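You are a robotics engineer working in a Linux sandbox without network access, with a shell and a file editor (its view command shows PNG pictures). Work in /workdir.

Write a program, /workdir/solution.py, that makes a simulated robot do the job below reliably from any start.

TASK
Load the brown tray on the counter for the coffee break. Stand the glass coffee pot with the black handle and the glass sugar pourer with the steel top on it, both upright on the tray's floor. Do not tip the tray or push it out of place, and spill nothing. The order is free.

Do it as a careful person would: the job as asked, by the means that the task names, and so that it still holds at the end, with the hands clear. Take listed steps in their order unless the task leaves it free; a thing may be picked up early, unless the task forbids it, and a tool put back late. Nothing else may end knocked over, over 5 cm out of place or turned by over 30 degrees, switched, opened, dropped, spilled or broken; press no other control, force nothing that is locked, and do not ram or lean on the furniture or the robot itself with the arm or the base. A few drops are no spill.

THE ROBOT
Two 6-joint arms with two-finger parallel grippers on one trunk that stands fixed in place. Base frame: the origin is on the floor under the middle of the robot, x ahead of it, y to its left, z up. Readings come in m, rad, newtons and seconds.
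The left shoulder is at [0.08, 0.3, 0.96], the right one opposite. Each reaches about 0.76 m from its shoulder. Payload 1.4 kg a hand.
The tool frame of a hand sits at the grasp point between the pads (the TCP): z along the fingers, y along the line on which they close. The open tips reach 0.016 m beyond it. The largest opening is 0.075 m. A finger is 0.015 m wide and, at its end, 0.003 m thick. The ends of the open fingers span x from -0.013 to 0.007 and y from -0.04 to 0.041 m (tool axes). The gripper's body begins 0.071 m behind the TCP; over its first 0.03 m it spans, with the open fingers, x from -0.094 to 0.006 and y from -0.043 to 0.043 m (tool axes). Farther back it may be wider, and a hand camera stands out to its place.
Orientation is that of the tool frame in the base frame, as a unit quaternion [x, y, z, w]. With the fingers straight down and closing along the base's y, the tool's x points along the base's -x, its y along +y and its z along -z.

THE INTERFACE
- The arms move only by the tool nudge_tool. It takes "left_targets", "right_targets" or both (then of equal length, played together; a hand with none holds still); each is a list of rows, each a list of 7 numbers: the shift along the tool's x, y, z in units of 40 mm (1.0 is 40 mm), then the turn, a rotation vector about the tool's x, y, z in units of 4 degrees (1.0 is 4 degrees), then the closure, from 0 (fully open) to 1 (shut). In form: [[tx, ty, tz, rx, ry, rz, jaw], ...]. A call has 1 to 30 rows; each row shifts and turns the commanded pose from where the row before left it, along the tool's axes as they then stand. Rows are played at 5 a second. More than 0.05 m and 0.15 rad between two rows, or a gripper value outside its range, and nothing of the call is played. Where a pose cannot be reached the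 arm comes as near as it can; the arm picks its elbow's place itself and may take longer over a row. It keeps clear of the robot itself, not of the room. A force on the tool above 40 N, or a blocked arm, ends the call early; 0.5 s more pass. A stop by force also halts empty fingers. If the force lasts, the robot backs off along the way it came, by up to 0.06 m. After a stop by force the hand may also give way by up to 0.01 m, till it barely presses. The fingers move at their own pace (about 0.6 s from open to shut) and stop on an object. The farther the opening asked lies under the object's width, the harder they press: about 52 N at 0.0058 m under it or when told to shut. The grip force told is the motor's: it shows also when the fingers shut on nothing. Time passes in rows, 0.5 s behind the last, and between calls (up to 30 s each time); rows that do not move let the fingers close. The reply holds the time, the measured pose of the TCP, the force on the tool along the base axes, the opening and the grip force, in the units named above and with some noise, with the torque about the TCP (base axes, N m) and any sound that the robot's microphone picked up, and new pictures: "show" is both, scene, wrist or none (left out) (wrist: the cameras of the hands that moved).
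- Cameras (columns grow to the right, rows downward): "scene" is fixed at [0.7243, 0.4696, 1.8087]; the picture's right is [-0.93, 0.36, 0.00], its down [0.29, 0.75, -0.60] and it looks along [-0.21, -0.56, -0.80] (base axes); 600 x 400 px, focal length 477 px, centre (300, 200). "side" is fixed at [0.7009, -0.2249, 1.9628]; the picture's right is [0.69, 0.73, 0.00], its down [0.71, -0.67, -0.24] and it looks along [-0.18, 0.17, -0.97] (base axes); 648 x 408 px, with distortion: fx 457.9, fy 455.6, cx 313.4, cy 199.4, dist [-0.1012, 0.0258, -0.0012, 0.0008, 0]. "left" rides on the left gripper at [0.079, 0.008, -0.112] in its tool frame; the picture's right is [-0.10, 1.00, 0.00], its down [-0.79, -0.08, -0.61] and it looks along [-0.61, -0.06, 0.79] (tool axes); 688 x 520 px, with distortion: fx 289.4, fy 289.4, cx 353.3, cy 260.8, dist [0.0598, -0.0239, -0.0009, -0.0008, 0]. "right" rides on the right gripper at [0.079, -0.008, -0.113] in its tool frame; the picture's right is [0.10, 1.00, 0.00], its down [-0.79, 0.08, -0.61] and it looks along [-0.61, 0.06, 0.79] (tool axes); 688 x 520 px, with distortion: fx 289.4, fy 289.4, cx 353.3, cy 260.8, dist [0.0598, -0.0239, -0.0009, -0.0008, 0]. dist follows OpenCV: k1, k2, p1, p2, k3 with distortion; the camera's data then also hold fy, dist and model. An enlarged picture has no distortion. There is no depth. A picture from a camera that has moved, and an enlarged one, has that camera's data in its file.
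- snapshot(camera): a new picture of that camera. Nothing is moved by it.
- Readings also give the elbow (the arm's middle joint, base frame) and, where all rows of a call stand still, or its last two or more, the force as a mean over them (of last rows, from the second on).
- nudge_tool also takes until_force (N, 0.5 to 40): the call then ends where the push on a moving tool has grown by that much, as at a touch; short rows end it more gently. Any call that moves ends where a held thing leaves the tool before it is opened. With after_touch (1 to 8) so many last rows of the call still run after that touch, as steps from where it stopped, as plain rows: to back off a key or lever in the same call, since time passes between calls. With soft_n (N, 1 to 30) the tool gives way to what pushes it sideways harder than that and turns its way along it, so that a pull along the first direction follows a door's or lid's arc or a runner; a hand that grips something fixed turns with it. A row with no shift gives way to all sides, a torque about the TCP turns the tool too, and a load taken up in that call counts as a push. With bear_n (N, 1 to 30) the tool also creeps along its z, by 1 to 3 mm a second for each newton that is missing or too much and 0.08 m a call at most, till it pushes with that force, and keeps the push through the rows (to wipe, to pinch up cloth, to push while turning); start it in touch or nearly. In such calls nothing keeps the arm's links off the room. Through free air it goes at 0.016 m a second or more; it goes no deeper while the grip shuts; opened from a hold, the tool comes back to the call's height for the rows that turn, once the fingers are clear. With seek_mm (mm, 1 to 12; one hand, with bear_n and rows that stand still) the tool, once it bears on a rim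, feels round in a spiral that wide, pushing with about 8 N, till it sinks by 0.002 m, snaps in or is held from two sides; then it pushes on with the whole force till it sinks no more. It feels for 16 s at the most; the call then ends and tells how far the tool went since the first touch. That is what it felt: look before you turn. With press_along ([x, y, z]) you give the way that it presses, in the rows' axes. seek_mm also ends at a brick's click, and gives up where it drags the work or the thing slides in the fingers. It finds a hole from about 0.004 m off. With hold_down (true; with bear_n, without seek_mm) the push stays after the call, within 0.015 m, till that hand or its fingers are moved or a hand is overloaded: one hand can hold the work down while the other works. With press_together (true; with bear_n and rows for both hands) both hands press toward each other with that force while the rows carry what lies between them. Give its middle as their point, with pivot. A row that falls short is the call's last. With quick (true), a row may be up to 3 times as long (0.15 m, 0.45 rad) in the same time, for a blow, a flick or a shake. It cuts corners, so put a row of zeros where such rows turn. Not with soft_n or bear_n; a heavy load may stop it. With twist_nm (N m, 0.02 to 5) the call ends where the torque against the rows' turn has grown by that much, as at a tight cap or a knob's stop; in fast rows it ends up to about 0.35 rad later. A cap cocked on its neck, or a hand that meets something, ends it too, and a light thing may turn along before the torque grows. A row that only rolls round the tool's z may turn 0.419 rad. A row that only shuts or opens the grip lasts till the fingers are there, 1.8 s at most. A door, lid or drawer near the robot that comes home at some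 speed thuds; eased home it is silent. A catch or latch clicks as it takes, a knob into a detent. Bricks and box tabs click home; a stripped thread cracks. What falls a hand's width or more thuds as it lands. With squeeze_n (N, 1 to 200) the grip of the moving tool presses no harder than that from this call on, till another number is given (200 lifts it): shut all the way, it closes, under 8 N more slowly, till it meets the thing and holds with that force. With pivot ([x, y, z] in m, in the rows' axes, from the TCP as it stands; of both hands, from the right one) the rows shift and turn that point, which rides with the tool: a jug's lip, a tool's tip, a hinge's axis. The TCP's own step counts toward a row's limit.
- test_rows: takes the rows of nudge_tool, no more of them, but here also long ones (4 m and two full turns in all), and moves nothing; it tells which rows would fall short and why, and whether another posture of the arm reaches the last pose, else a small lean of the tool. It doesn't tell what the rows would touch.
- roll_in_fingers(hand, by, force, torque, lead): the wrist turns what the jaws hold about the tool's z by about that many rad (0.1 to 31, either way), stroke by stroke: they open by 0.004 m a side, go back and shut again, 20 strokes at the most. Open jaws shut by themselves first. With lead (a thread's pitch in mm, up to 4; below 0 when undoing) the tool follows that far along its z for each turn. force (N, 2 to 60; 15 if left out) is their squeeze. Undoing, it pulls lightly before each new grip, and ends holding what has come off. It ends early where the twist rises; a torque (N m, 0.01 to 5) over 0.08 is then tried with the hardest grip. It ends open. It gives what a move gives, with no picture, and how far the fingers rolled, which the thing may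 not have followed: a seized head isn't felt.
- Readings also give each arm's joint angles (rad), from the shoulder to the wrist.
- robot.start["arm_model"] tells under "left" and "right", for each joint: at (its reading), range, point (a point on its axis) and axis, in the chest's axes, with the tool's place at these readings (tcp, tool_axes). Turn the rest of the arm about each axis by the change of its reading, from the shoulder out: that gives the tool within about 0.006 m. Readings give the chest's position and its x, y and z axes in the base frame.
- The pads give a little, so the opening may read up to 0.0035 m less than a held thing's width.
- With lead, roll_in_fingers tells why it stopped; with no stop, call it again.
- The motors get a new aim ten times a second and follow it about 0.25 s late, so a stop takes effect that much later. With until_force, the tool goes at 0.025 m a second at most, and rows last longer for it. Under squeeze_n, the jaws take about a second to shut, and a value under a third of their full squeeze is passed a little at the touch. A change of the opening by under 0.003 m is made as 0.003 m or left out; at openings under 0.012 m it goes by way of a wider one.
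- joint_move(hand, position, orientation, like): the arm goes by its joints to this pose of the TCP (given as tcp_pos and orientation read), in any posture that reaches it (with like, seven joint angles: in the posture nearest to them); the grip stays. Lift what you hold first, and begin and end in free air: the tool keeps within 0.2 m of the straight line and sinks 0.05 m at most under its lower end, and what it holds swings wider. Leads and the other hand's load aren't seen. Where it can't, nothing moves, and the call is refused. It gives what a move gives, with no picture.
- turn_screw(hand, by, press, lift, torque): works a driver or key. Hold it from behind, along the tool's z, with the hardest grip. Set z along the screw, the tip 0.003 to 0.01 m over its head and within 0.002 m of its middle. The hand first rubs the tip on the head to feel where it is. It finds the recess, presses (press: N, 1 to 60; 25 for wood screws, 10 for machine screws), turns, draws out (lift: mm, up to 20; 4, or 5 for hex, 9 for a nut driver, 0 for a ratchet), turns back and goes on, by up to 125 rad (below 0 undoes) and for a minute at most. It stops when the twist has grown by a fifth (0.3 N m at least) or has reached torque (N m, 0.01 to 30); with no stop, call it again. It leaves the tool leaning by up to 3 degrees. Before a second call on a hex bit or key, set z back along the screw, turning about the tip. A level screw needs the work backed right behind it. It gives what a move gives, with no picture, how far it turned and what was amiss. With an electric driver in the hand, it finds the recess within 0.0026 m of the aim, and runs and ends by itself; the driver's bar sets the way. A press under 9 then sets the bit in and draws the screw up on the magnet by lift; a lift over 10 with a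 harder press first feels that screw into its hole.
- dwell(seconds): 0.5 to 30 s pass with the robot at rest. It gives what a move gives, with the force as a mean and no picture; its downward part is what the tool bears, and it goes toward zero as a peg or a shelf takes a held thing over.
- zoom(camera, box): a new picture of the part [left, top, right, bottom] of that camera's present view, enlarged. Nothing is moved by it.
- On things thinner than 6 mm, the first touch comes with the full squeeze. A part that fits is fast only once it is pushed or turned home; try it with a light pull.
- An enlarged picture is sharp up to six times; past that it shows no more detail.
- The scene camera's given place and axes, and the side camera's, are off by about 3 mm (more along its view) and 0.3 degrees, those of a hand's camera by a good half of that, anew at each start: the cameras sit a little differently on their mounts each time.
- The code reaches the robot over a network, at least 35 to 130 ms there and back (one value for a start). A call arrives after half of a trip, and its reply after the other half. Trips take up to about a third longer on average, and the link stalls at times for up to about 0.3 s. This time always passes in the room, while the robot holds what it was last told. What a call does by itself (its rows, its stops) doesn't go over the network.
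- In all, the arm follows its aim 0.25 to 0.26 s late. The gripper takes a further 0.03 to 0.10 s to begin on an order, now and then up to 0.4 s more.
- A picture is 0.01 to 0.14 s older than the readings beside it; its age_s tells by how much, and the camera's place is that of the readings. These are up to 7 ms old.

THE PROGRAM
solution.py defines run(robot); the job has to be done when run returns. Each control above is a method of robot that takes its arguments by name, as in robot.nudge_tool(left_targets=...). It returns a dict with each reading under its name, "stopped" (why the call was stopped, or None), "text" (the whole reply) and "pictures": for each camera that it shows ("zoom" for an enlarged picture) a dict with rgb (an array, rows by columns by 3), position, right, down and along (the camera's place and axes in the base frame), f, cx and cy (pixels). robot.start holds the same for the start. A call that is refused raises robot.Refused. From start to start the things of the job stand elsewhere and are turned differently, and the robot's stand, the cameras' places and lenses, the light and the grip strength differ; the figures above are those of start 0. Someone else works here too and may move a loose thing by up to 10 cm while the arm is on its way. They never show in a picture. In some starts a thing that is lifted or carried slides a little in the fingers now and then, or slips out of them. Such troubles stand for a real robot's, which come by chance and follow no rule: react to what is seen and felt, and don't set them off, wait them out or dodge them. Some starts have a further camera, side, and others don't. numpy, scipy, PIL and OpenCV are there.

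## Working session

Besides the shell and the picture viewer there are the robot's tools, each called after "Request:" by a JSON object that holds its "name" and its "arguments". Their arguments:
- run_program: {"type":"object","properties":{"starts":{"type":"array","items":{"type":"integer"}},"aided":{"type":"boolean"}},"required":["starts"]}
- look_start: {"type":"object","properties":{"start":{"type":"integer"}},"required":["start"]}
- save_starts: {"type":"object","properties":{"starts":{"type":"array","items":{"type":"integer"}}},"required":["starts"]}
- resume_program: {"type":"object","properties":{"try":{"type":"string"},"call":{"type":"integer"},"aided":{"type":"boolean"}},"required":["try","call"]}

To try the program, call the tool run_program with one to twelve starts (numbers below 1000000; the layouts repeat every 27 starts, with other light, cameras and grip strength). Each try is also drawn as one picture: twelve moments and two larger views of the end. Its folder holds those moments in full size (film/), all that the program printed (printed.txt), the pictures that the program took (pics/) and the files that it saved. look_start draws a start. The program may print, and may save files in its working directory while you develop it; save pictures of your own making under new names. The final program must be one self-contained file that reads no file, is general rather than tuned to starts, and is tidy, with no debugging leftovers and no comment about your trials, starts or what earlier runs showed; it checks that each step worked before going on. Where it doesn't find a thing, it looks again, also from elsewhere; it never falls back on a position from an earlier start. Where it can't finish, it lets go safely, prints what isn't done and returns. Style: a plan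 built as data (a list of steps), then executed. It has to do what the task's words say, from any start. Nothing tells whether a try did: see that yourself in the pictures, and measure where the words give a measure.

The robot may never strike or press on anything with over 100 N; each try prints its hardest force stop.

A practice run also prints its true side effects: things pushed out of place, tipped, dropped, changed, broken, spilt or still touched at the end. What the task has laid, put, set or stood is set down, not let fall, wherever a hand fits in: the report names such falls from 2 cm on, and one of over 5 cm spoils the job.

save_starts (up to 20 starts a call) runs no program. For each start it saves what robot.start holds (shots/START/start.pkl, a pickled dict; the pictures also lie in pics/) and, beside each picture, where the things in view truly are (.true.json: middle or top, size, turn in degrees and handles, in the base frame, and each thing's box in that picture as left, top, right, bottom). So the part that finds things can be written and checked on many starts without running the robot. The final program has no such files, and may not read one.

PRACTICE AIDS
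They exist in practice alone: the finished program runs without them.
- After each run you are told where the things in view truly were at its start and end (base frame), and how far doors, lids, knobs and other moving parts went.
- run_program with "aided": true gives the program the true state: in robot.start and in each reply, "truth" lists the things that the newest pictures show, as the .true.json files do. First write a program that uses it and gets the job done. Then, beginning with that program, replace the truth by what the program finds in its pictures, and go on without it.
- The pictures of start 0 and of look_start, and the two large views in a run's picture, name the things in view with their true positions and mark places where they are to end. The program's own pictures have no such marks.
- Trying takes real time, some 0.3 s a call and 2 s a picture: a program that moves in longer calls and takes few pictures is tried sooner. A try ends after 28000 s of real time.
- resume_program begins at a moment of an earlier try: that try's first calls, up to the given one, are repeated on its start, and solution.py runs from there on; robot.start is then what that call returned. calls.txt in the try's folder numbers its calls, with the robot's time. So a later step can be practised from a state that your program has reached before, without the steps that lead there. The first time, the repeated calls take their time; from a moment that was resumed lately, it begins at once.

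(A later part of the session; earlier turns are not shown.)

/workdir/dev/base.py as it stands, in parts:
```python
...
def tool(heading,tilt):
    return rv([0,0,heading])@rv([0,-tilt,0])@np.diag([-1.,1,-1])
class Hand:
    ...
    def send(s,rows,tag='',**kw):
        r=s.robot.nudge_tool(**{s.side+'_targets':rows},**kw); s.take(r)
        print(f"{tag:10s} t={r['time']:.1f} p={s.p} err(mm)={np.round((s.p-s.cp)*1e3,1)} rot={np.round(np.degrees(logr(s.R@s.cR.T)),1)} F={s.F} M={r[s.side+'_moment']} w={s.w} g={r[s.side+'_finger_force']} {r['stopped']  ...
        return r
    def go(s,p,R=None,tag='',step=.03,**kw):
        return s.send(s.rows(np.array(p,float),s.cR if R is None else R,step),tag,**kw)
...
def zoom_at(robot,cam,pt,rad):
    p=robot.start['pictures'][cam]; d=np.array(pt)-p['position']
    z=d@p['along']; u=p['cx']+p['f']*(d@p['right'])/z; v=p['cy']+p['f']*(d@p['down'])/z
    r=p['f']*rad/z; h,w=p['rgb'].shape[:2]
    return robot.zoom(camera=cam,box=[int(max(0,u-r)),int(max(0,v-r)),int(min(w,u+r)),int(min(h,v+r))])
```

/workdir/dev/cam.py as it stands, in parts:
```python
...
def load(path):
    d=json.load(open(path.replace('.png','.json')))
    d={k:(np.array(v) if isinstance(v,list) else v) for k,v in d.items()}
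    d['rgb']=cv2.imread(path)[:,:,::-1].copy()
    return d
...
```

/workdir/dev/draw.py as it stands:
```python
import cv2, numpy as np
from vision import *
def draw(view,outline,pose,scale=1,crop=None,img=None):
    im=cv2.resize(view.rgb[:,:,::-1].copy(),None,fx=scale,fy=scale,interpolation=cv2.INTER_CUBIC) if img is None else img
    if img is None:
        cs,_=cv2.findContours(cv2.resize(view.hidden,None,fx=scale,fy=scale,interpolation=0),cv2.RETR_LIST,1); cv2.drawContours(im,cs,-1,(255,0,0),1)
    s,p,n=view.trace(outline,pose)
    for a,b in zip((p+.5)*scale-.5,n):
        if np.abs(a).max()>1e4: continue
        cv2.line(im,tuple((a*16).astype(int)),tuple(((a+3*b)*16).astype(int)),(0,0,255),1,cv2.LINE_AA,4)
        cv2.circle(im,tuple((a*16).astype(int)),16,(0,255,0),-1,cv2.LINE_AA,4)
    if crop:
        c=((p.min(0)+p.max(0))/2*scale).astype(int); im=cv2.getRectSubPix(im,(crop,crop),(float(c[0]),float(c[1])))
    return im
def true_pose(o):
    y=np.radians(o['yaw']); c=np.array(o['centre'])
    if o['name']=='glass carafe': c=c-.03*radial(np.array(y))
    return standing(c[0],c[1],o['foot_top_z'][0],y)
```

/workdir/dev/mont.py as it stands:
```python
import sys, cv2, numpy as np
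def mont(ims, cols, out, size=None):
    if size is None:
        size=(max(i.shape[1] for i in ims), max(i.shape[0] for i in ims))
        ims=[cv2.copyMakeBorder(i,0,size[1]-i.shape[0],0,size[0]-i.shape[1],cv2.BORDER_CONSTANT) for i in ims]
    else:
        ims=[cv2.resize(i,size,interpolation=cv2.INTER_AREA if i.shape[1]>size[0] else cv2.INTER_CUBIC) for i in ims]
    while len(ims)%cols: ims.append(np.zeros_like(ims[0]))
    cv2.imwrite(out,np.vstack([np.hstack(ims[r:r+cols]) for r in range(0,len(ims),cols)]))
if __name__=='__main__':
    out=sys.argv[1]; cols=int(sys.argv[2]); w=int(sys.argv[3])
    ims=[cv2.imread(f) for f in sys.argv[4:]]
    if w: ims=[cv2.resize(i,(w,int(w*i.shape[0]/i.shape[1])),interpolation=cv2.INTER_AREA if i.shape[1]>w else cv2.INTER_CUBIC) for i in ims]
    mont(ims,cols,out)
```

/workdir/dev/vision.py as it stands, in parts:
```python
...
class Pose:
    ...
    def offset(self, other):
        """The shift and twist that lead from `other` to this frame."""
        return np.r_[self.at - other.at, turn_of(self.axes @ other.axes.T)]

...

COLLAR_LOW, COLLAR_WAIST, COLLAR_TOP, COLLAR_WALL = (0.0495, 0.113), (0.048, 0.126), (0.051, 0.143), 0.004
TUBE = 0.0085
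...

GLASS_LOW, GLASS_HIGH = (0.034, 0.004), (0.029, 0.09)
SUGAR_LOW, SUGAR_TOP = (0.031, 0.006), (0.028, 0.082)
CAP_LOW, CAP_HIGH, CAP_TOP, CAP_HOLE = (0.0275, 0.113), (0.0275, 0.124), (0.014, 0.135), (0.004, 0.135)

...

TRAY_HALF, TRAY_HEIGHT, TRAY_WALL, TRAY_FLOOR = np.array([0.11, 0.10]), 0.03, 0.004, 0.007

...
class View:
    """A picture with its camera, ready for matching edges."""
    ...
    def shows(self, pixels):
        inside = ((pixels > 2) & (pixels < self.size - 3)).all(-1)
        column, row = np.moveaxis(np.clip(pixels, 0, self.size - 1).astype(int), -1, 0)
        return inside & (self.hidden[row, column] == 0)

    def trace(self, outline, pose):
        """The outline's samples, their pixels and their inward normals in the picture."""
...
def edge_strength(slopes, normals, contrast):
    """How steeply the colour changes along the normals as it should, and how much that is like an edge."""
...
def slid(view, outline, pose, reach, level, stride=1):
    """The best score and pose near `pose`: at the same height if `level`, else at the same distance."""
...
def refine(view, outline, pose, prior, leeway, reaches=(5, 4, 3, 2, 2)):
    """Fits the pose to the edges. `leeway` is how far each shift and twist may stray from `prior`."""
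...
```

View /workdir/view/a.png

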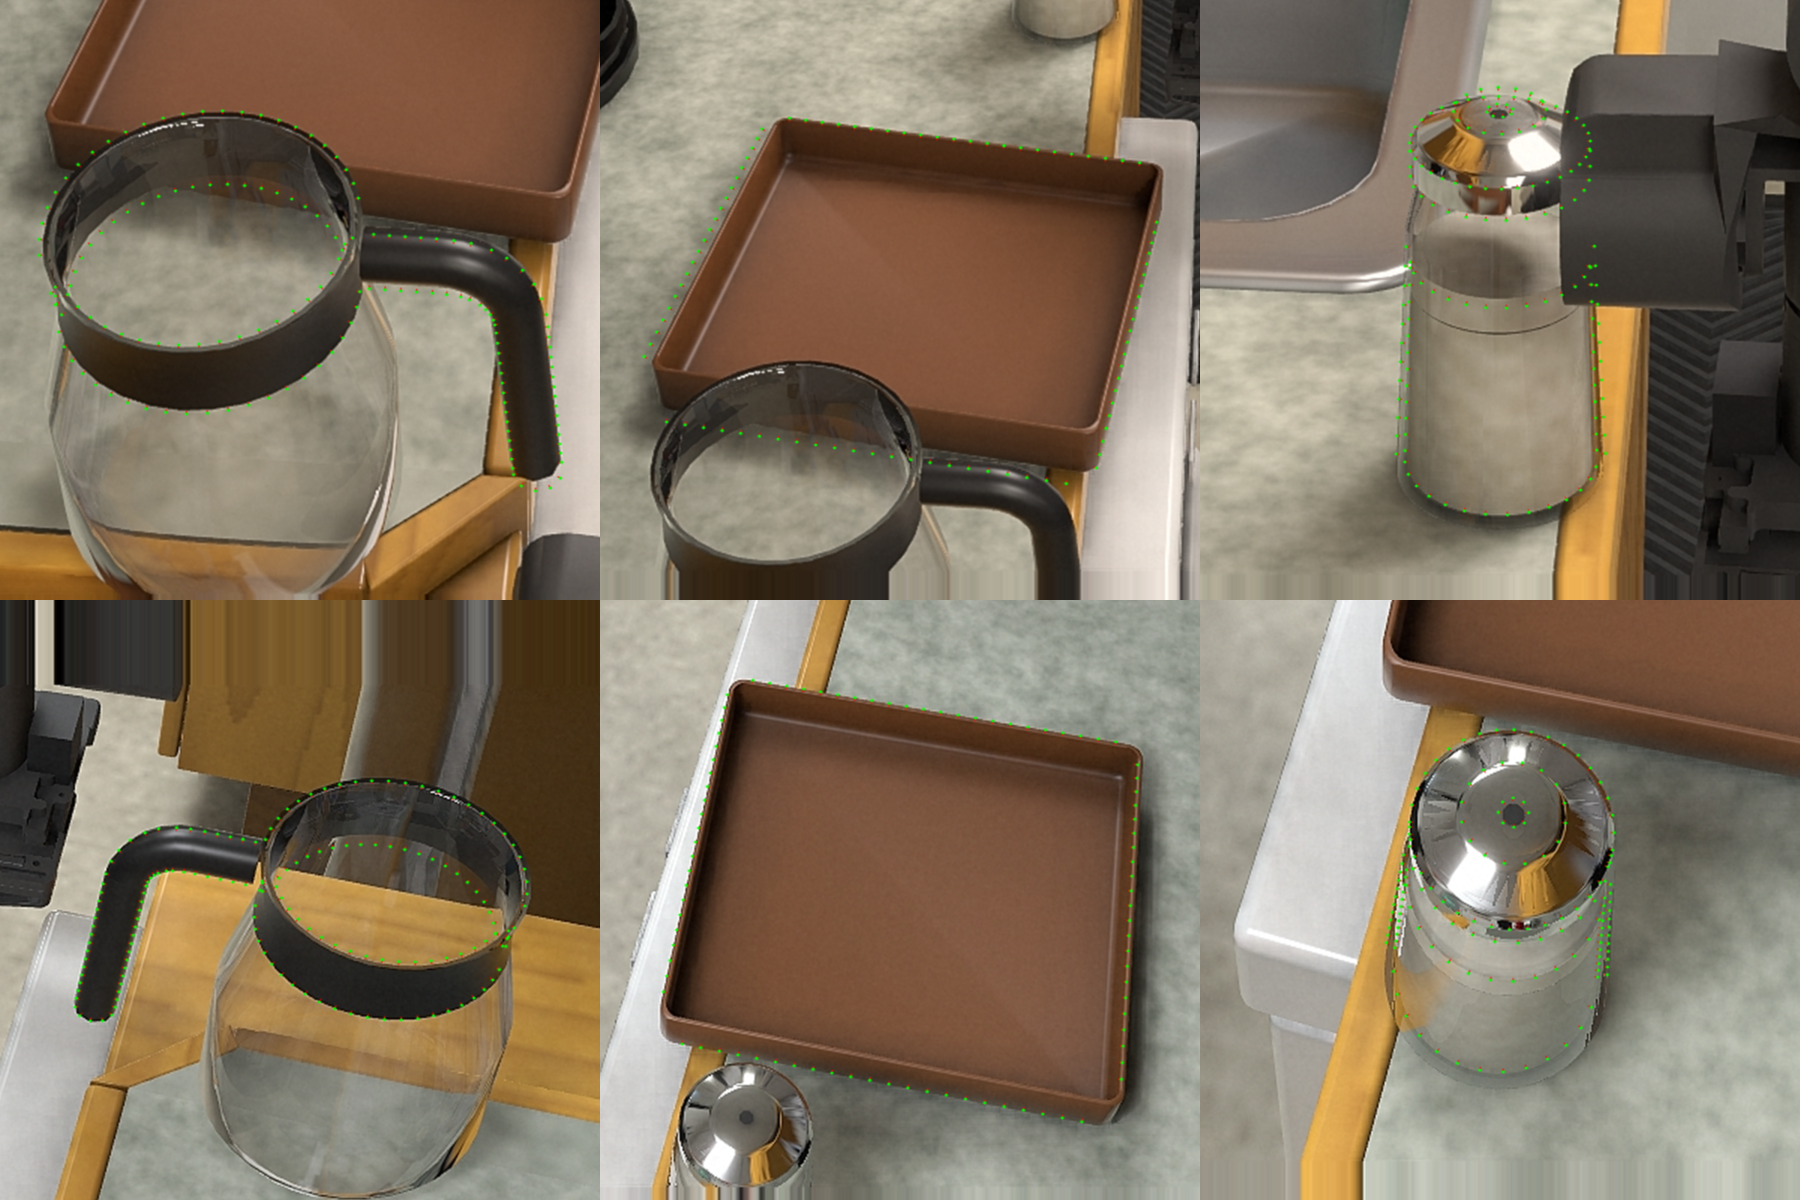

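```bash
cd /workdir; df -h . | tail -1; cat > dev/rec.py <<'E'
import pickle as _pk, cv2 as _cv
class Rec:
    def __init__(s,robot):
        s._r=robot; s.start=robot.start; s.Refused=robot.Refused; s._f=open('log.pkl','wb'); s.tag=''; s.last_truth=robot.start.get('truth'); s._put('start',{},robot.start)
    def _put(s,name,kw,r):
        r=dict(r)
        r['pictures']={c:{k:(_cv.imencode('.png',v)[1] if k=='rgb' else v) for k,v in p.items()} for c,p in r.get('pictures',{}).items()}
        _pk.dump((s.tag,name,kw,r),s._f); s._f.flush()
    def __getattr__(s,name):
        def call(**kw):
            r=getattr(s._r,name)(**kw); s._put(name,kw,r)
            if r.get('truth'): s.last_truth=r['truth']
            return r
        return call
E
cat > dev/logs.py <<'E'
import pickle, cv2
def read(d,decode=True):
    out=[]
    with open(d+'/log.pkl','rb') as f:
        while True:
            try: e=pickle.load(f)
            except EOFError: break
            if decode:
                for p in e[3]['pictures'].values(): p['rgb']=cv2.imdecode(p['rgb'],1)
            out.append(e)
    return out
def truth(r,name):
    for o in r.get('truth',[]):
        if o['name']==name: return o
E
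cat dev/base.py dev/rec.py - > solution.py <<'E'
def run(robot):
    robot=Rec(robot)
    L=Hand(robot,'left'); Rr=Hand(robot,'right')
    T=np.radians(65)
    for h in (L,Rr):
        h.go([min(.36,h.cp[0]),h.cp[1],1.0],tag='up',step=.045)
        h.go([.36,h.cp[1],1.03],tool(0,T),tag='tilt')
    robot.tag='full'
    r=robot.snapshot(camera='scene')
    if 'side' in robot.start['pictures']: robot.snapshot(camera='side')
    pot=truth(r,'glass carafe'); sug=truth(r,'sugar pourer'); tray=truth(r,'fruit tray')
    for cam in ('scene','side'):
        if cam in robot.start['pictures']:
            for o,rad in ((pot,.12),(sug,.09),(tray,.16)):
                robot.tag=o['name']; zoom_at(robot,cam,o['centre'],rad)
    hp=np.array(pot['handles'][0]); hp[2]=1.04
    robot.tag='glass carafe'
    L.go(hp+[-.09,0,0.0],tool(0,np.radians(72)),tag='far',show='wrist')
    L.go(hp+[-.03,0,0],tag='pre',show='wrist')
    robot.zoom(camera='left',box=[200,20,500,290])
    robot.tag='sugar pourer'
    sp=np.array(sug['centre']); sp[2]=1.0
    a=np.arctan2(sp[1]+.3,sp[0]-.06); d=np.array([np.cos(a),np.sin(a),0])
    Rr.go(sp-.12*d+[0,0,.01],tool(a,T),tag='far',show='wrist')
    Rr.go(sp-.06*d,tool(a,T),tag='pre',show='wrist')
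    robot.zoom(camera='right',box=[210,40,510,310])
    import sys; sys.stdout.flush()
E
sed -i 's/^        print(f"{tag:10s}/        if VERB: print(f"{tag:10s}/; 1i VERB=0' solution.py
```

```text
/dev/vda        252G  1.7G   80G   3% /
```

Request:
{"name": "run_program", "arguments": {"starts": [0,1,4,7,15,19,24,28], "aided": true}}

```text
start 0: the program ran to its end; ended at 15 s after 18 calls; force stops 0; side effects: none; picture: runs/007_start0/film.png
truly, at the start (base frame, m): glass carafe middle [0.652, 0.14, 0.982], turned 180.0 degrees; fruit tray middle [0.683, -0.11, 0.925], turned 106.0 degrees; sugar pourer middle [0.647, -0.36, 0.977], turned 160.0 degrees; dishwasher cancel key middle [0.524, -0.086, 0.826], slid to -0.0 (shut 0.0, open 0.002)
truly, at the end (base frame, m): glass carafe middle [0.727, 0.096, 0.982], turned -178.0 degrees; fruit tray middle [0.683, -0.11, 0.925], turned 106.0 degrees; sugar pourer middle [0.647, -0.36, 0.977], turned 160.0 degrees; vanilla coffee pod middle [0.898, -0.276, 1.024], turned -148.0 degrees; morning roast coffee pod middle [0.898, -0.276, 1.147], turned -149.0 degrees; morning roast coffee pod middle [0.898, -0.276, 1.208], turned -148.0 degrees; caramel coffee pod middle [0.944, -0.247, 1.085], turned -148.0 degrees; pod carousel rack middle [0.965, -0.28, 1.084], turned to -0.0 degrees (shut 0.0, open 360.0); pod carousel middle [0.965, -0.28, 0.917], turned -148.0 degrees; morning roast coffee pod middle [0.945, -0.247, 1.147], turned -148.0 degrees; decaf coffee pod middle [0.939, -0.342, 1.208], turned 32.0 degrees; vanilla coffee pod middle [0.991, -0.218, 1.024], turned -148.0 degrees; dark roast coffee pod middle [0.991, -0.218, 0.962], turned -148.0 degrees; morning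 roast coffee pod middle [0.991, -0.218, 1.085], turned -148.0 degrees
truly, parts that move: dishwasher cancel key slides from 0 (shut) to 2 (open) mm: -0 at the start, -0 to -0 on the way, -0 at the end; dishwasher start key slides from 0 (shut) to 2 (open) mm: -0 at the start, -0 to -0 on the way, -0 at the end; pod carousel rack turns from 0 (shut) to 360 (open) degrees: -0 at the start, -0 to -0 on the way, -0 at the end

start 1: the program ran to its end; ended at 14 s after 18 calls; force stops 0; side effects: none; picture: runs/007_start1/film.png
truly, at the start (base frame, m): glass carafe middle [0.602, 0.19, 0.982], turned 180.0 degrees; fruit tray middle [0.622, -0.036, 0.925], turned -20.0 degrees; sugar pourer middle [0.717, -0.29, 0.977], turned -114.0 degrees; dishwasher start key middle [0.474, -0.106, 0.826], slid to -0.0 (shut 0.0, open 0.002); dishwasher cancel key middle [0.474, -0.036, 0.826], slid to -0.0 (shut 0.0, open 0.002)
truly, at the end (base frame, m): glass carafe middle [0.688, 0.157, 0.982], turned -176.0 degrees; fruit tray middle [0.622, -0.036, 0.925], turned -20.0 degrees; sugar pourer middle [0.717, -0.29, 0.977], turned -114.0 degrees; vanilla coffee pod middle [0.848, -0.226, 1.024], turned -148.0 degrees; morning roast coffee pod middle [0.848, -0.226, 1.147], turned -149.0 degrees; caramel coffee pod middle [0.894, -0.197, 1.085], turned -148.0 degrees; pod carousel rack middle [0.915, -0.23, 1.084], turned to -0.0 degrees (shut 0.0, open 360.0); pod carousel middle [0.915, -0.23, 0.917], turned -148.0 degrees; morning roast coffee pod middle [0.848, -0.226, 1.208], turned -148.0 degrees; morning roast coffee pod middle [0.895, -0.197, 1.147], turned -148.0 degrees; caramel coffee pod middle [0.936, -0.263, 1.085],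 turned 32.0 degrees; dishwasher cancel key middle [0.474, -0.036, 0.826], slid to -0.0 (shut 0.0, open 0.002); decaf coffee pod middle [0.889, -0.292, 1.208], turned 32.0 degrees; vanilla coffee pod middle [0.941, -0.168, 1.024], turned -148.0 degrees; dishwasher start key middle [0.474, -0.106, 0.826], slid to -0.0 (shut 0.0, open 0.002); dark roast coffee pod middle [0.941, -0.168, 0.962], turned -148.0 degrees
truly, parts that move: dishwasher start key slides from 0 (shut) to 2 (open) mm: -0 at the start, -0 to -0 on the way, -0 at the end; dishwasher cancel key slides from 0 (shut) to 2 (open) mm: -0 at the start, -0 to -0 on the way, -0 at the end; pod carousel rack turns from 0 (shut) to 360 (open) degrees: -0 at the start, -0 to -0 on the way, -0 at the end

start 4: the program ran to its end; ended at 16 s after 18 calls; force stops 0; side effects: none; picture: runs/007_start4/film.png
truly, at the start (base frame, m): glass carafe middle [0.602, 0.14, 0.982], turned 180.0 degrees; fruit tray middle [0.649, -0.212, 0.925], turned 0.0 degrees; sugar pourer middle [0.666, -0.397, 0.977], turned -177.0 degrees; dishwasher start key middle [0.474, -0.156, 0.826], slid to -0.0 (shut 0.0, open 0.002); dishwasher cancel key middle [0.474, -0.086, 0.826], slid to -0.0 (shut 0.0, open 0.002)
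truly, at the end (base frame, m): glass carafe middle [0.602, 0.14, 0.982], turned 180.0 degrees; fruit tray middle [0.649, -0.212, 0.925], turned 0.0 degrees; sugar pourer middle [0.666, -0.397, 0.977], turned -177.0 degrees; vanilla coffee pod middle [0.848, -0.276, 1.024], turned -148.0 degrees; morning roast coffee pod middle [0.848, -0.276, 1.147], turned -149.0 degrees; dishwasher cancel key middle [0.474, -0.086, 0.826], slid to -0.0 (shut 0.0, open 0.002); caramel coffee pod middle [0.894, -0.247, 1.085], turned -148.0 degrees; morning roast coffee pod middle [0.848, -0.276, 1.208], turned -148.0 degrees; pod carousel rack middle [0.915, -0.28, 1.084], turned to -0.0 degrees (shut 0.0, open 360.0); pod carousel middle [0.915, -0.28, 0.917], turned -148.0 degrees; morning roast coffee pod middle [0.895, -0.247, 1.147], turned -148.0 degrees; decaf coffee pod middle [0.889, -0.342, 1.208], turned 32.0 degrees; dark roast coffee pod middle [0.936, -0.313, 1.147], turned 32.0 degrees; vanilla coffee pod middle [0.941, -0.218, 1.024], turned -148.0 degrees; dark roast coffee pod middle [0.941, -0.218, 0.962], turned -148.0 degrees; morning roast coffee pod middle [0.941, -0.218, 1.085], turned -148.0 degrees
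truly, parts that move: dishwasher start key slides from 0 (shut) to 2 (open) mm: -0 at the start, -0 to -0 on the way, -0 at the end; dishwasher cancel key slides from 0 (shut) to 2 (open) mm: -0 at the start, -0 to -0 on the way, -0 at the end; pod carousel rack turns from 0 (shut) to 360 (open) degrees: -0 at the start, -0 to -0 on the way, -0 at the end

start 7: the program ran to its end; ended at 13 s after 18 calls; force stops 0; side effects: none; picture: runs/007_start7/film.png
truly, at the start (base frame, m): glass carafe middle [0.602, 0.24, 0.982], turned 180.0 degrees; fruit tray middle [0.624, 0.041, 0.925], turned 176.0 degrees; sugar pourer middle [0.584, -0.148, 0.977], turned -95.0 degrees; dishwasher start key middle [0.474, -0.056, 0.826], slid to -0.0 (shut 0.0, open 0.002); dishwasher cancel key middle [0.474, 0.014, 0.826], slid to -0.0 (shut 0.0, open 0.002); spoon middle [0.726, -0.518, 0.751], turned -80.0 degrees
truly, at the end (base frame, m): glass carafe middle [0.602, 0.24, 0.982], turned 180.0 degrees; fruit tray middle [0.624, 0.041, 0.925], turned 176.0 degrees; sugar pourer middle [0.584, -0.148, 0.977], turned -95.0 degrees; dishwasher start key middle [0.474, -0.056, 0.826], slid to -0.0 (shut 0.0, open 0.002); dishwasher cancel key middle [0.474, 0.014, 0.826], slid to -0.0 (shut 0.0, open 0.002); vanilla coffee pod middle [0.848, -0.176, 1.024], turned -148.0 degrees; morning roast coffee pod middle [0.848, -0.176, 1.147], turned -149.0 degrees; caramel coffee pod middle [0.894, -0.147, 1.085], turned -148.0 degrees; morning roast coffee pod middle [0.848, -0.176, 1.208], turned -148.0 degrees; morning roast coffee pod middle [0.895, -0.147, 1.147], turned -148.0 degrees; pod carousel rack middle [0.915, -0.18, 1.084], turned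 to -0.0 degrees (shut 0.0, open 360.0); pod carousel middle [0.915, -0.18, 0.917], turned -148.0 degrees; vanilla coffee pod middle [0.941, -0.118, 1.024], turned -148.0 degrees; dark roast coffee pod middle [0.941, -0.118, 0.962], turned -148.0 degrees; decaf coffee pod middle [0.889, -0.242, 1.208], turned 32.0 degrees; morning roast coffee pod middle [0.941, -0.118, 1.085], turned -148.0 degrees
truly, parts that move: dishwasher start key slides from 0 (shut) to 2 (open) mm: -0 at the start, -0 to -0 on the way, -0 at the end; dishwasher cancel key slides from 0 (shut) to 2 (open) mm: -0 at the start, -0 to -0 on the way, -0 at the end; pod carousel rack turns from 0 (shut) to 360 (open) degrees: -0 at the start, -0 to -0 on the way, -0 at the end

start 15: the program ran to its end; ended at 14 s after 18 calls; force stops 0; side effects: none; picture: runs/007_start15/film.png
truly, at the start (base frame, m): glass carafe middle [0.652, 0.19, 0.982], turned 180.0 degrees; fruit tray middle [0.67, -0.069, 0.925], turned 93.0 degrees; sugar pourer middle [0.615, -0.258, 0.977], turned 104.0 degrees; dishwasher start key middle [0.524, -0.106, 0.826], slid to -0.0 (shut 0.0, open 0.002); dishwasher cancel key middle [0.524, -0.036, 0.826], slid to -0.0 (shut 0.0, open 0.002)
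truly, at the end (base frame, m): glass carafe middle [0.652, 0.19, 0.982], turned 180.0 degrees; fruit tray middle [0.67, -0.069, 0.925], turned 93.0 degrees; sugar pourer middle [0.615, -0.258, 0.977], turned 104.0 degrees; dishwasher start key middle [0.524, -0.106, 0.826], slid to -0.0 (shut 0.0, open 0.002); dishwasher cancel key middle [0.524, -0.036, 0.826], slid to -0.0 (shut 0.0, open 0.002); vanilla coffee pod middle [0.898, -0.226, 1.024], turned -148.0 degrees; morning roast coffee pod middle [0.898, -0.226, 1.147], turned -149.0 degrees; caramel coffee pod middle [0.944, -0.197, 1.085], turned -148.0 degrees; morning roast coffee pod middle [0.898, -0.226, 1.208], turned -148.0 degrees; pod carousel middle [0.965, -0.23, 0.917], turned -148.0 degrees; pod carousel rack middle [0.965, -0.23, 1.084], turned to -0.0 degrees (shut 0.0, open 360.0); morning roast coffee pod middle [0.945, -0.197, 1.147], turned -148.0 degrees; decaf coffee pod middle [0.939, -0.292, 1.208], turned 32.0 degrees; dark roast coffee pod middle [0.991, -0.168, 0.962], turned -148.0 degrees
truly, parts that move: dishwasher start key slides from 0 (shut) to 2 (open) mm: -0 at the start, -0 to -0 on the way, -0 at the end; dishwasher cancel key slides from 0 (shut) to 2 (open) mm: -0 at the start, -0 to -0 on the way, -0 at the end; pod carousel rack turns from 0 (shut) to 360 (open) degrees: -0 at the start, -0 to -0 on the way, -0 at the end

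start 19: the program ran to its end; ended at 14 s after 18 calls; force stops 0; side effects: none; picture: runs/007_start19/film.png
truly, at the start (base frame, m): glass carafe middle [0.602, 0.24, 0.982], turned 180.0 degrees; fruit tray middle [0.633, -0.004, 0.925], turned -67.0 degrees; sugar pourer middle [0.607, -0.203, 0.977], turned 168.0 degrees; dishwasher start key middle [0.474, -0.056, 0.826], slid to -0.0 (shut 0.0, open 0.002); dishwasher cancel key middle [0.474, 0.014, 0.826], slid to -0.0 (shut 0.0, open 0.002); spoon middle [0.726, -0.518, 0.751], turned -80.0 degrees
truly, at the end (base frame, m): glass carafe middle [0.602, 0.24, 0.982], turned 180.0 degrees; fruit tray middle [0.633, -0.004, 0.925], turned -67.0 degrees; sugar pourer middle [0.607, -0.203, 0.977], turned 168.0 degrees; dishwasher start key middle [0.474, -0.056, 0.826], slid to -0.0 (shut 0.0, open 0.002); dishwasher cancel key middle [0.474, 0.014, 0.826], slid to -0.0 (shut 0.0, open 0.002); vanilla coffee pod middle [0.848, -0.176, 1.024], turned -148.0 degrees; morning roast coffee pod middle [0.848, -0.176, 1.147], turned -149.0 degrees; caramel coffee pod middle [0.894, -0.147, 1.085], turned -148.0 degrees; morning roast coffee pod middle [0.848, -0.176, 1.208], turned -148.0 degrees; pod carousel middle [0.915, -0.18, 0.917], turned -148.0 degrees; pod carousel rack middle [0.915, -0.18, 1.084], turned to -0.0 degrees (shut 0.0, open 360.0); morning roast coffee pod middle [0.895, -0.147, 1.147], turned -148.0 degrees; decaf coffee pod middle [0.889, -0.242, 1.208], turned 32.0 degrees; vanilla coffee pod middle [0.941, -0.118, 1.024], turned -148.0 degrees; dark roast coffee pod middle [0.941, -0.118, 0.962], turned -148.0 degrees; morning roast coffee pod middle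 [0.941, -0.118, 1.085], turned -148.0 degrees
truly, parts that move: dishwasher start key slides from 0 (shut) to 2 (open) mm: -0 at the start, -0 to -0 on the way, -0 at the end; dishwasher cancel key slides from 0 (shut) to 2 (open) mm: -0 at the start, -0 to -0 on the way, -0 at the end; pod carousel rack turns from 0 (shut) to 360 (open) degrees: -0 at the start, -0 to -0 on the way, -0 at the end

start 24: the program ran to its end; ended at 14 s after 18 calls; force stops 0; side effects: none; picture: runs/007_start24/film.png
truly, at the start (base frame, m): glass carafe middle [0.602, 0.14, 0.982], turned 180.0 degrees; fruit tray middle [0.636, -0.054, 0.925], turned -11.0 degrees; sugar pourer middle [0.654, -0.382, 0.977], turned -1.0 degrees; dishwasher start key middle [0.474, -0.156, 0.826], slid to -0.0 (shut 0.0, open 0.002); dishwasher cancel key middle [0.474, -0.086, 0.826], slid to -0.0 (shut 0.0, open 0.002)
truly, at the end (base frame, m): glass carafe middle [0.602, 0.14, 0.982], turned 180.0 degrees; fruit tray middle [0.636, -0.054, 0.925], turned -11.0 degrees; sugar pourer middle [0.654, -0.382, 0.977], turned -1.0 degrees; vanilla coffee pod middle [0.848, -0.276, 1.024], turned -148.0 degrees; morning roast coffee pod middle [0.848, -0.276, 1.147], turned -149.0 degrees; pod carousel middle [0.915, -0.28, 0.917], turned -148.0 degrees; caramel coffee pod middle [0.894, -0.247, 1.085], turned -148.0 degrees; pod carousel rack middle [0.915, -0.28, 1.084], turned to -0.0 degrees (shut 0.0, open 360.0); morning roast coffee pod middle [0.848, -0.276, 1.208], turned -148.0 degrees; morning roast coffee pod middle [0.895, -0.247, 1.147], turned -148.0 degrees; decaf coffee pod middle [0.889, -0.342, 1.208], turned 32.0 degrees; dark roast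 coffee pod middle [0.941, -0.218, 0.962], turned -148.0 degrees; vanilla coffee pod middle [0.941, -0.218, 1.024], turned -148.0 degrees; morning roast coffee pod middle [0.941, -0.218, 1.085], turned -148.0 degrees; spoon middle [0.726, -0.618, 0.751], turned -80.0 degrees; morning roast coffee pod middle [0.941, -0.218, 1.147], turned -148.0 degrees
truly, parts that move: dishwasher start key slides from 0 (shut) to 2 (open) mm: -0 at the start, -0 to -0 on the way, -0 at the end; dishwasher cancel key slides from 0 (shut) to 2 (open) mm: -0 at the start, -0 to -0 on the way, -0 at the end; pod carousel rack turns from 0 (shut) to 360 (open) degrees: -0 at the start, -0 to -0 on the way, -0 at the end

start 28: the program ran to its end; ended at 15 s after 18 calls; force stops 0; side effects: none; picture: runs/007_start28/film.png
truly, at the start (base frame, m): glass carafe middle [0.602, 0.19, 0.982], turned 180.0 degrees; fruit tray middle [0.622, -0.036, 0.925], turned -20.0 degrees; sugar pourer middle [0.717, -0.29, 0.977], turned -114.0 degrees; dishwasher start key middle [0.474, -0.106, 0.826], slid to -0.0 (shut 0.0, open 0.002); dishwasher cancel key middle [0.474, -0.036, 0.826], slid to -0.0 (shut 0.0, open 0.002)
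truly, at the end (base frame, m): glass carafe middle [0.602, 0.19, 0.982], turned 180.0 degrees; fruit tray middle [0.622, -0.036, 0.925], turned -20.0 degrees; sugar pourer middle [0.717, -0.29, 0.977], turned -114.0 degrees; vanilla coffee pod middle [0.848, -0.226, 1.024], turned -148.0 degrees; morning roast coffee pod middle [0.848, -0.226, 1.147], turned -149.0 degrees; caramel coffee pod middle [0.894, -0.197, 1.085], turned -148.0 degrees; pod carousel rack middle [0.915, -0.23, 1.084], turned to -0.0 degrees (shut 0.0, open 360.0); pod carousel middle [0.915, -0.23, 0.917], turned -148.0 degrees; morning roast coffee pod middle [0.848, -0.226, 1.208], turned -148.0 degrees; morning roast coffee pod middle [0.895, -0.197, 1.147], turned -148.0 degrees; decaf coffee pod middle [0.889, -0.292, 1.208], turned 32.0 degrees; dishwasher cancel key middle [0.474, -0.036, 0.826], slid to -0.0 (shut 0.0, open 0.002); vanilla coffee pod middle [0.941, -0.168, 1.024], turned -148.0 degrees; dishwasher start key middle [0.474, -0.106, 0.826], slid to -0.0 (shut 0.0, open 0.002); dark roast coffee pod middle [0.941, -0.168, 0.962], turned -148.0 degrees; dark roast coffee pod middle [0.936, -0.263, 1.147], turned 32.0 degrees
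truly, parts that move: dishwasher start key slides from 0 (shut) to 2 (open) mm: -0 at the start, -0 to -0 on the way, -0 at the end; dishwasher cancel key slides from 0 (shut) to 2 (open) mm: -0 at the start, -0 to -0 on the way, -0 at the end; pod carousel rack turns from 0 (shut) to 360 (open) degrees: -0 at the start, -0 to -0 on the way, -0 at the end
```

```bash
cd /workdir; cat > dev/calib.py <<'E'
import sys,glob; sys.path.insert(0,'dev')
import vision as V
from draw import *; from mont import mont; from logs import *
np.set_printoptions(precision=4,suppress=True,linewidth=200)
name=sys.argv[1]
out={'glass carafe':V.pot_outline,'fruit tray':V.tray_outline,'sugar pourer':V.pourer_outline}[name]
S=[]
for d in sorted(glob.glob('runs/007_start*')):
    for tag,fn,kw,r in read(d):
        if tag==name and fn=='zoom':
            o=truth(r,name)
            if o is None: continue
            hand=kw['camera'] in('left','right')
            v=View(r['pictures']['zoom'],1.5); t=true_pose(o)
            sc,p=slid(v,out,t,.03 if hand else .02,False,2)
            lee=[.02,.02,.02,.07,.07,.1] if hand else [.02,.02,.02,.004,.004,.1]
            f=refine(v,out,p,t,lee,(10,8,6,4,3,2))
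            S.append([v,t,f.pose,lee,hand,d[5:]+kw['camera']])
def score():
    tot=0
    for v,t,p,lee,hand,_ in S:
        s,px,n=v.trace(out,p); g=px[:,None].astype(np.float32)
        sl=[cv2.remap(x,g[...,0],g[...,1],cv2.INTER_CUBIC) for x in v.slopes]
        st,li=edge_strength(sl,n[:,None],s[:,None,3]); tot+=(li*st**.5)[v.shows(px)].mean()
    return tot/len(S)
def getset(key):
    nm,idx=key
    def get(): a=np.array(getattr(V,nm),float); return a[idx] if idx is not None else float(a)
    def put(x):
        if idx is None: setattr(V,nm,x)
        else:
            a=np.array(getattr(V,nm),float); a[idx]=x; setattr(V,nm,a)
    return get,put
keys={'glass carafe':[('COLLAR_LOW',0),('COLLAR_LOW',1),('COLLAR_WAIST',0),('COLLAR_TOP',0),('COLLAR_WALL',None),('TUBE',None),('HANDLE',(0,2)),('HANDLE',(1,2)),('HANDLE',(2,2)),('HANDLE',(3,2)),('HANDLE',(4,0)),('HANDLE',(5,0)),('HANDLE',(6,0)),('HANDLE',(6,2))],
'sugar pourer':[(a,i) for a in ('GLASS_LOW','GLASS_HIGH','SUGAR_LOW','SUGAR_TOP','CAP_LOW','CAP_HIGH','CAP_TOP','CAP_HOLE') for i in (0,1) if (a,i) not in (('GLASS_LOW',1),('GLASS_HIGH',1),('CAP_TOP',1))],
'fruit tray':[('TRAY_HALF',0),('TRAY_HALF',1),('TRAY_HEIGHT',None)]}[name]
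for it in range(4):
    for k in keys:
        get,put=getset(k); x0=get(); best=[]
        for dx in np.array([-4,-2,-1,0,1,2,4])*(.0004 if it<2 else .00015):
            put(x0+dx); best.append((score(),x0+dx))
        put(max(best)[1])
    q=[]
    for s in S:
        f=refine(s[0],out,s[2],s[1],s[3],(6,4,3,2)); s[2]=f.pose; q.append(f.quality)
    print(it,score(),np.mean(q))
for nm in dict.fromkeys(k[0] for k in keys): print(nm,np.round(getattr(V,nm),4).tolist())
fx=np.array([s[2].offset(s[1])*[1e3,1e3,1e3,57,57,57] for s in S if not s[4]]); print('fixed mean',fx.mean(0),'std',fx.std(0))
print(np.round(q,2))
for s,qq in zip(S,q):
    if s[4]: print(s[5],np.round(s[2].offset(s[1])*[1e3,1e3,1e3,57,57,57],1),round(qq,2))
mont([draw(s[0],out,s[2],1,500) for s in S[:12]],4,'view/c_%s.png'%name.split()[1])
E
python3 dev/calib.py 'glass carafe' & python3 dev/calib.py 'sugar pourer' > /tmp/s.txt; wait; cat /tmp/s.txt; python3 dev/calib.py 'fruit tray'
```

```text
0 0.329651629717953 0.5648251101626292
1 0.3503012884057864 0.586574570410812
2 0.3582475868723702 0.6261506938934046
3 0.357509445437012 0.6299686704139978
COLLAR_LOW [0.0506, 0.1146]
COLLAR_WAIST [0.0507, 0.126]
COLLAR_TOP [0.0511, 0.143]
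COLLAR_WALL 0.0026
TUBE 0.0084
HANDLE [[0.052, 0.0, 0.1336], [0.08, 0.0, 0.1343], [0.088, 0.0, 0.131], [0.095, 0.0, 0.1259], [0.1, 0.0, 0.119], [0.1021, 0.0, 0.11], [0.1078, 0.0, 0.0298]]
fixed mean [-1.3837  0.241  -2.2675 -0.0061 -0.0108  0.0535] std [2.8591 2.7237 2.1169 0.0661 0.0582 0.1969]
[0.79 0.8  0.58 0.71 0.56 0.16 0.81 0.82 0.56 0.73 0.61 0.56 0.74 0.79 0.58 0.69 0.69 0.23 0.78 0.79 0.14 0.76 0.75 0.49]
007_start0left [-6.6 -9.1 16.8 -2.8 -1.9 -1.9] 0.58
007_start1left [  2.   14.6 -11.3   1.1   1.   -1.7] 0.16
007_start15left [ -3.1  12.5 -19.8   3.1   2.7   0.1] 0.56
007_start19left [ -6.5 -11.2  11.9  -4.4  -2.2  -0.9] 0.56
007_start24left [-4.6 -6.7 16.1 -3.8 -2.9 -0. ] 0.58
007_start28left [ 0.4 -1.2 -8.5 -0.1  3.9 -0.8] 0.23
007_start4left [  0.1 -10.4 -25.3   0.2   2.1   3.1] 0.14
007_start7left [ -1.6 -11.2  31.7  -5.   -2.7  -1.2] 0.49
0 0.21076614069277333 0.45635402340323233
1 0.21621110000899388 0.4710533496290687
2 0.21947780734077696 0.48350556331534217
3 0.22012419236013456 0.48765028138408567
GLASS_LOW [0.0342, 0.004]
GLASS_HIGH [0.0296, 0.09]
SUGAR_LOW [0.0314, 0.006]
SUGAR_TOP [0.0276, 0.082]
CAP_LOW [0.0267, 0.114]
CAP_HIGH [0.0274, 0.124]
CAP_TOP [0.0134, 0.135]
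CAP_HOLE [0.0028, 0.134]
fixed mean [ 0.8728  1.2028 -3.4307  0.011  -0.0208  0.2389] std [4.4141 5.4669 5.952  0.0541 0.0697 0.9431]
[0.57 0.53 0.47 0.46 0.5  0.5  0.54 0.43 0.42 0.51 0.55 0.44 0.4  0.6  0.42 0.5  0.52 0.43 0.52 0.5  0.43 0.55 0.45 0.45]
007_start0right [  2.2  -0.6 -17.8   0.2  -0.1   0. ] 0.47
007_start1right [ -0.7   5.7 -13.5   1.8   1.3  -0. ] 0.5
007_start15right [ 2.6  0.2  2.7 -0.8 -1.8  0. ] 0.42
007_start19right [-0.9  0.4  5.9 -1.  -1.8  0. ] 0.44
007_start24right [-0.5 -8.5 21.4 -2.9 -3.5 -0.1] 0.42
007_start28right [ 2.5  3.1 -3.2  2.4  0.2 -0.2] 0.43
007_start4right [ 2.8 -5.1 -2.7 -0.9  2.8  0. ] 0.43
007_start7right [ -1.2   1.4 -14.8  -0.2   1.3   0. ] 0.45
0 0.3901271978340945 0.7709691382561883
1 0.39312517413552983 0.7781428152336044
2 0.39299446467846705 0.782951687965233
3 0.3919523282491927 0.7862971203241051
TRAY_HALF [0.1097, 0.1]
TRAY_HEIGHT 0.029
fixed mean [ 1.7077 -3.2334 -7.8633 -0.0004  0.0168 -0.1397] std [5.9858 5.4009 6.1013 0.0791 0.0466 0.3307]
[0.89 0.83 0.67 0.89 0.77 0.85 0.77 0.82 0.58 0.76 0.75 0.77 0.66 0.85 0.83 0.9 ]
```

```bash
cd /workdir; ls dev view; python3 dev/mont.py view/a.png 1 1600 view/c_carafe.png
```

```text
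dev:
base.py
calib.py
cam.py
draw.py
kin.py
logs.py
mont.py
rec.py
rect.py
t1.py
vision.py

view:
a.png
b.png
c_carafe.png
c_pourer.png
c_tray.png
```

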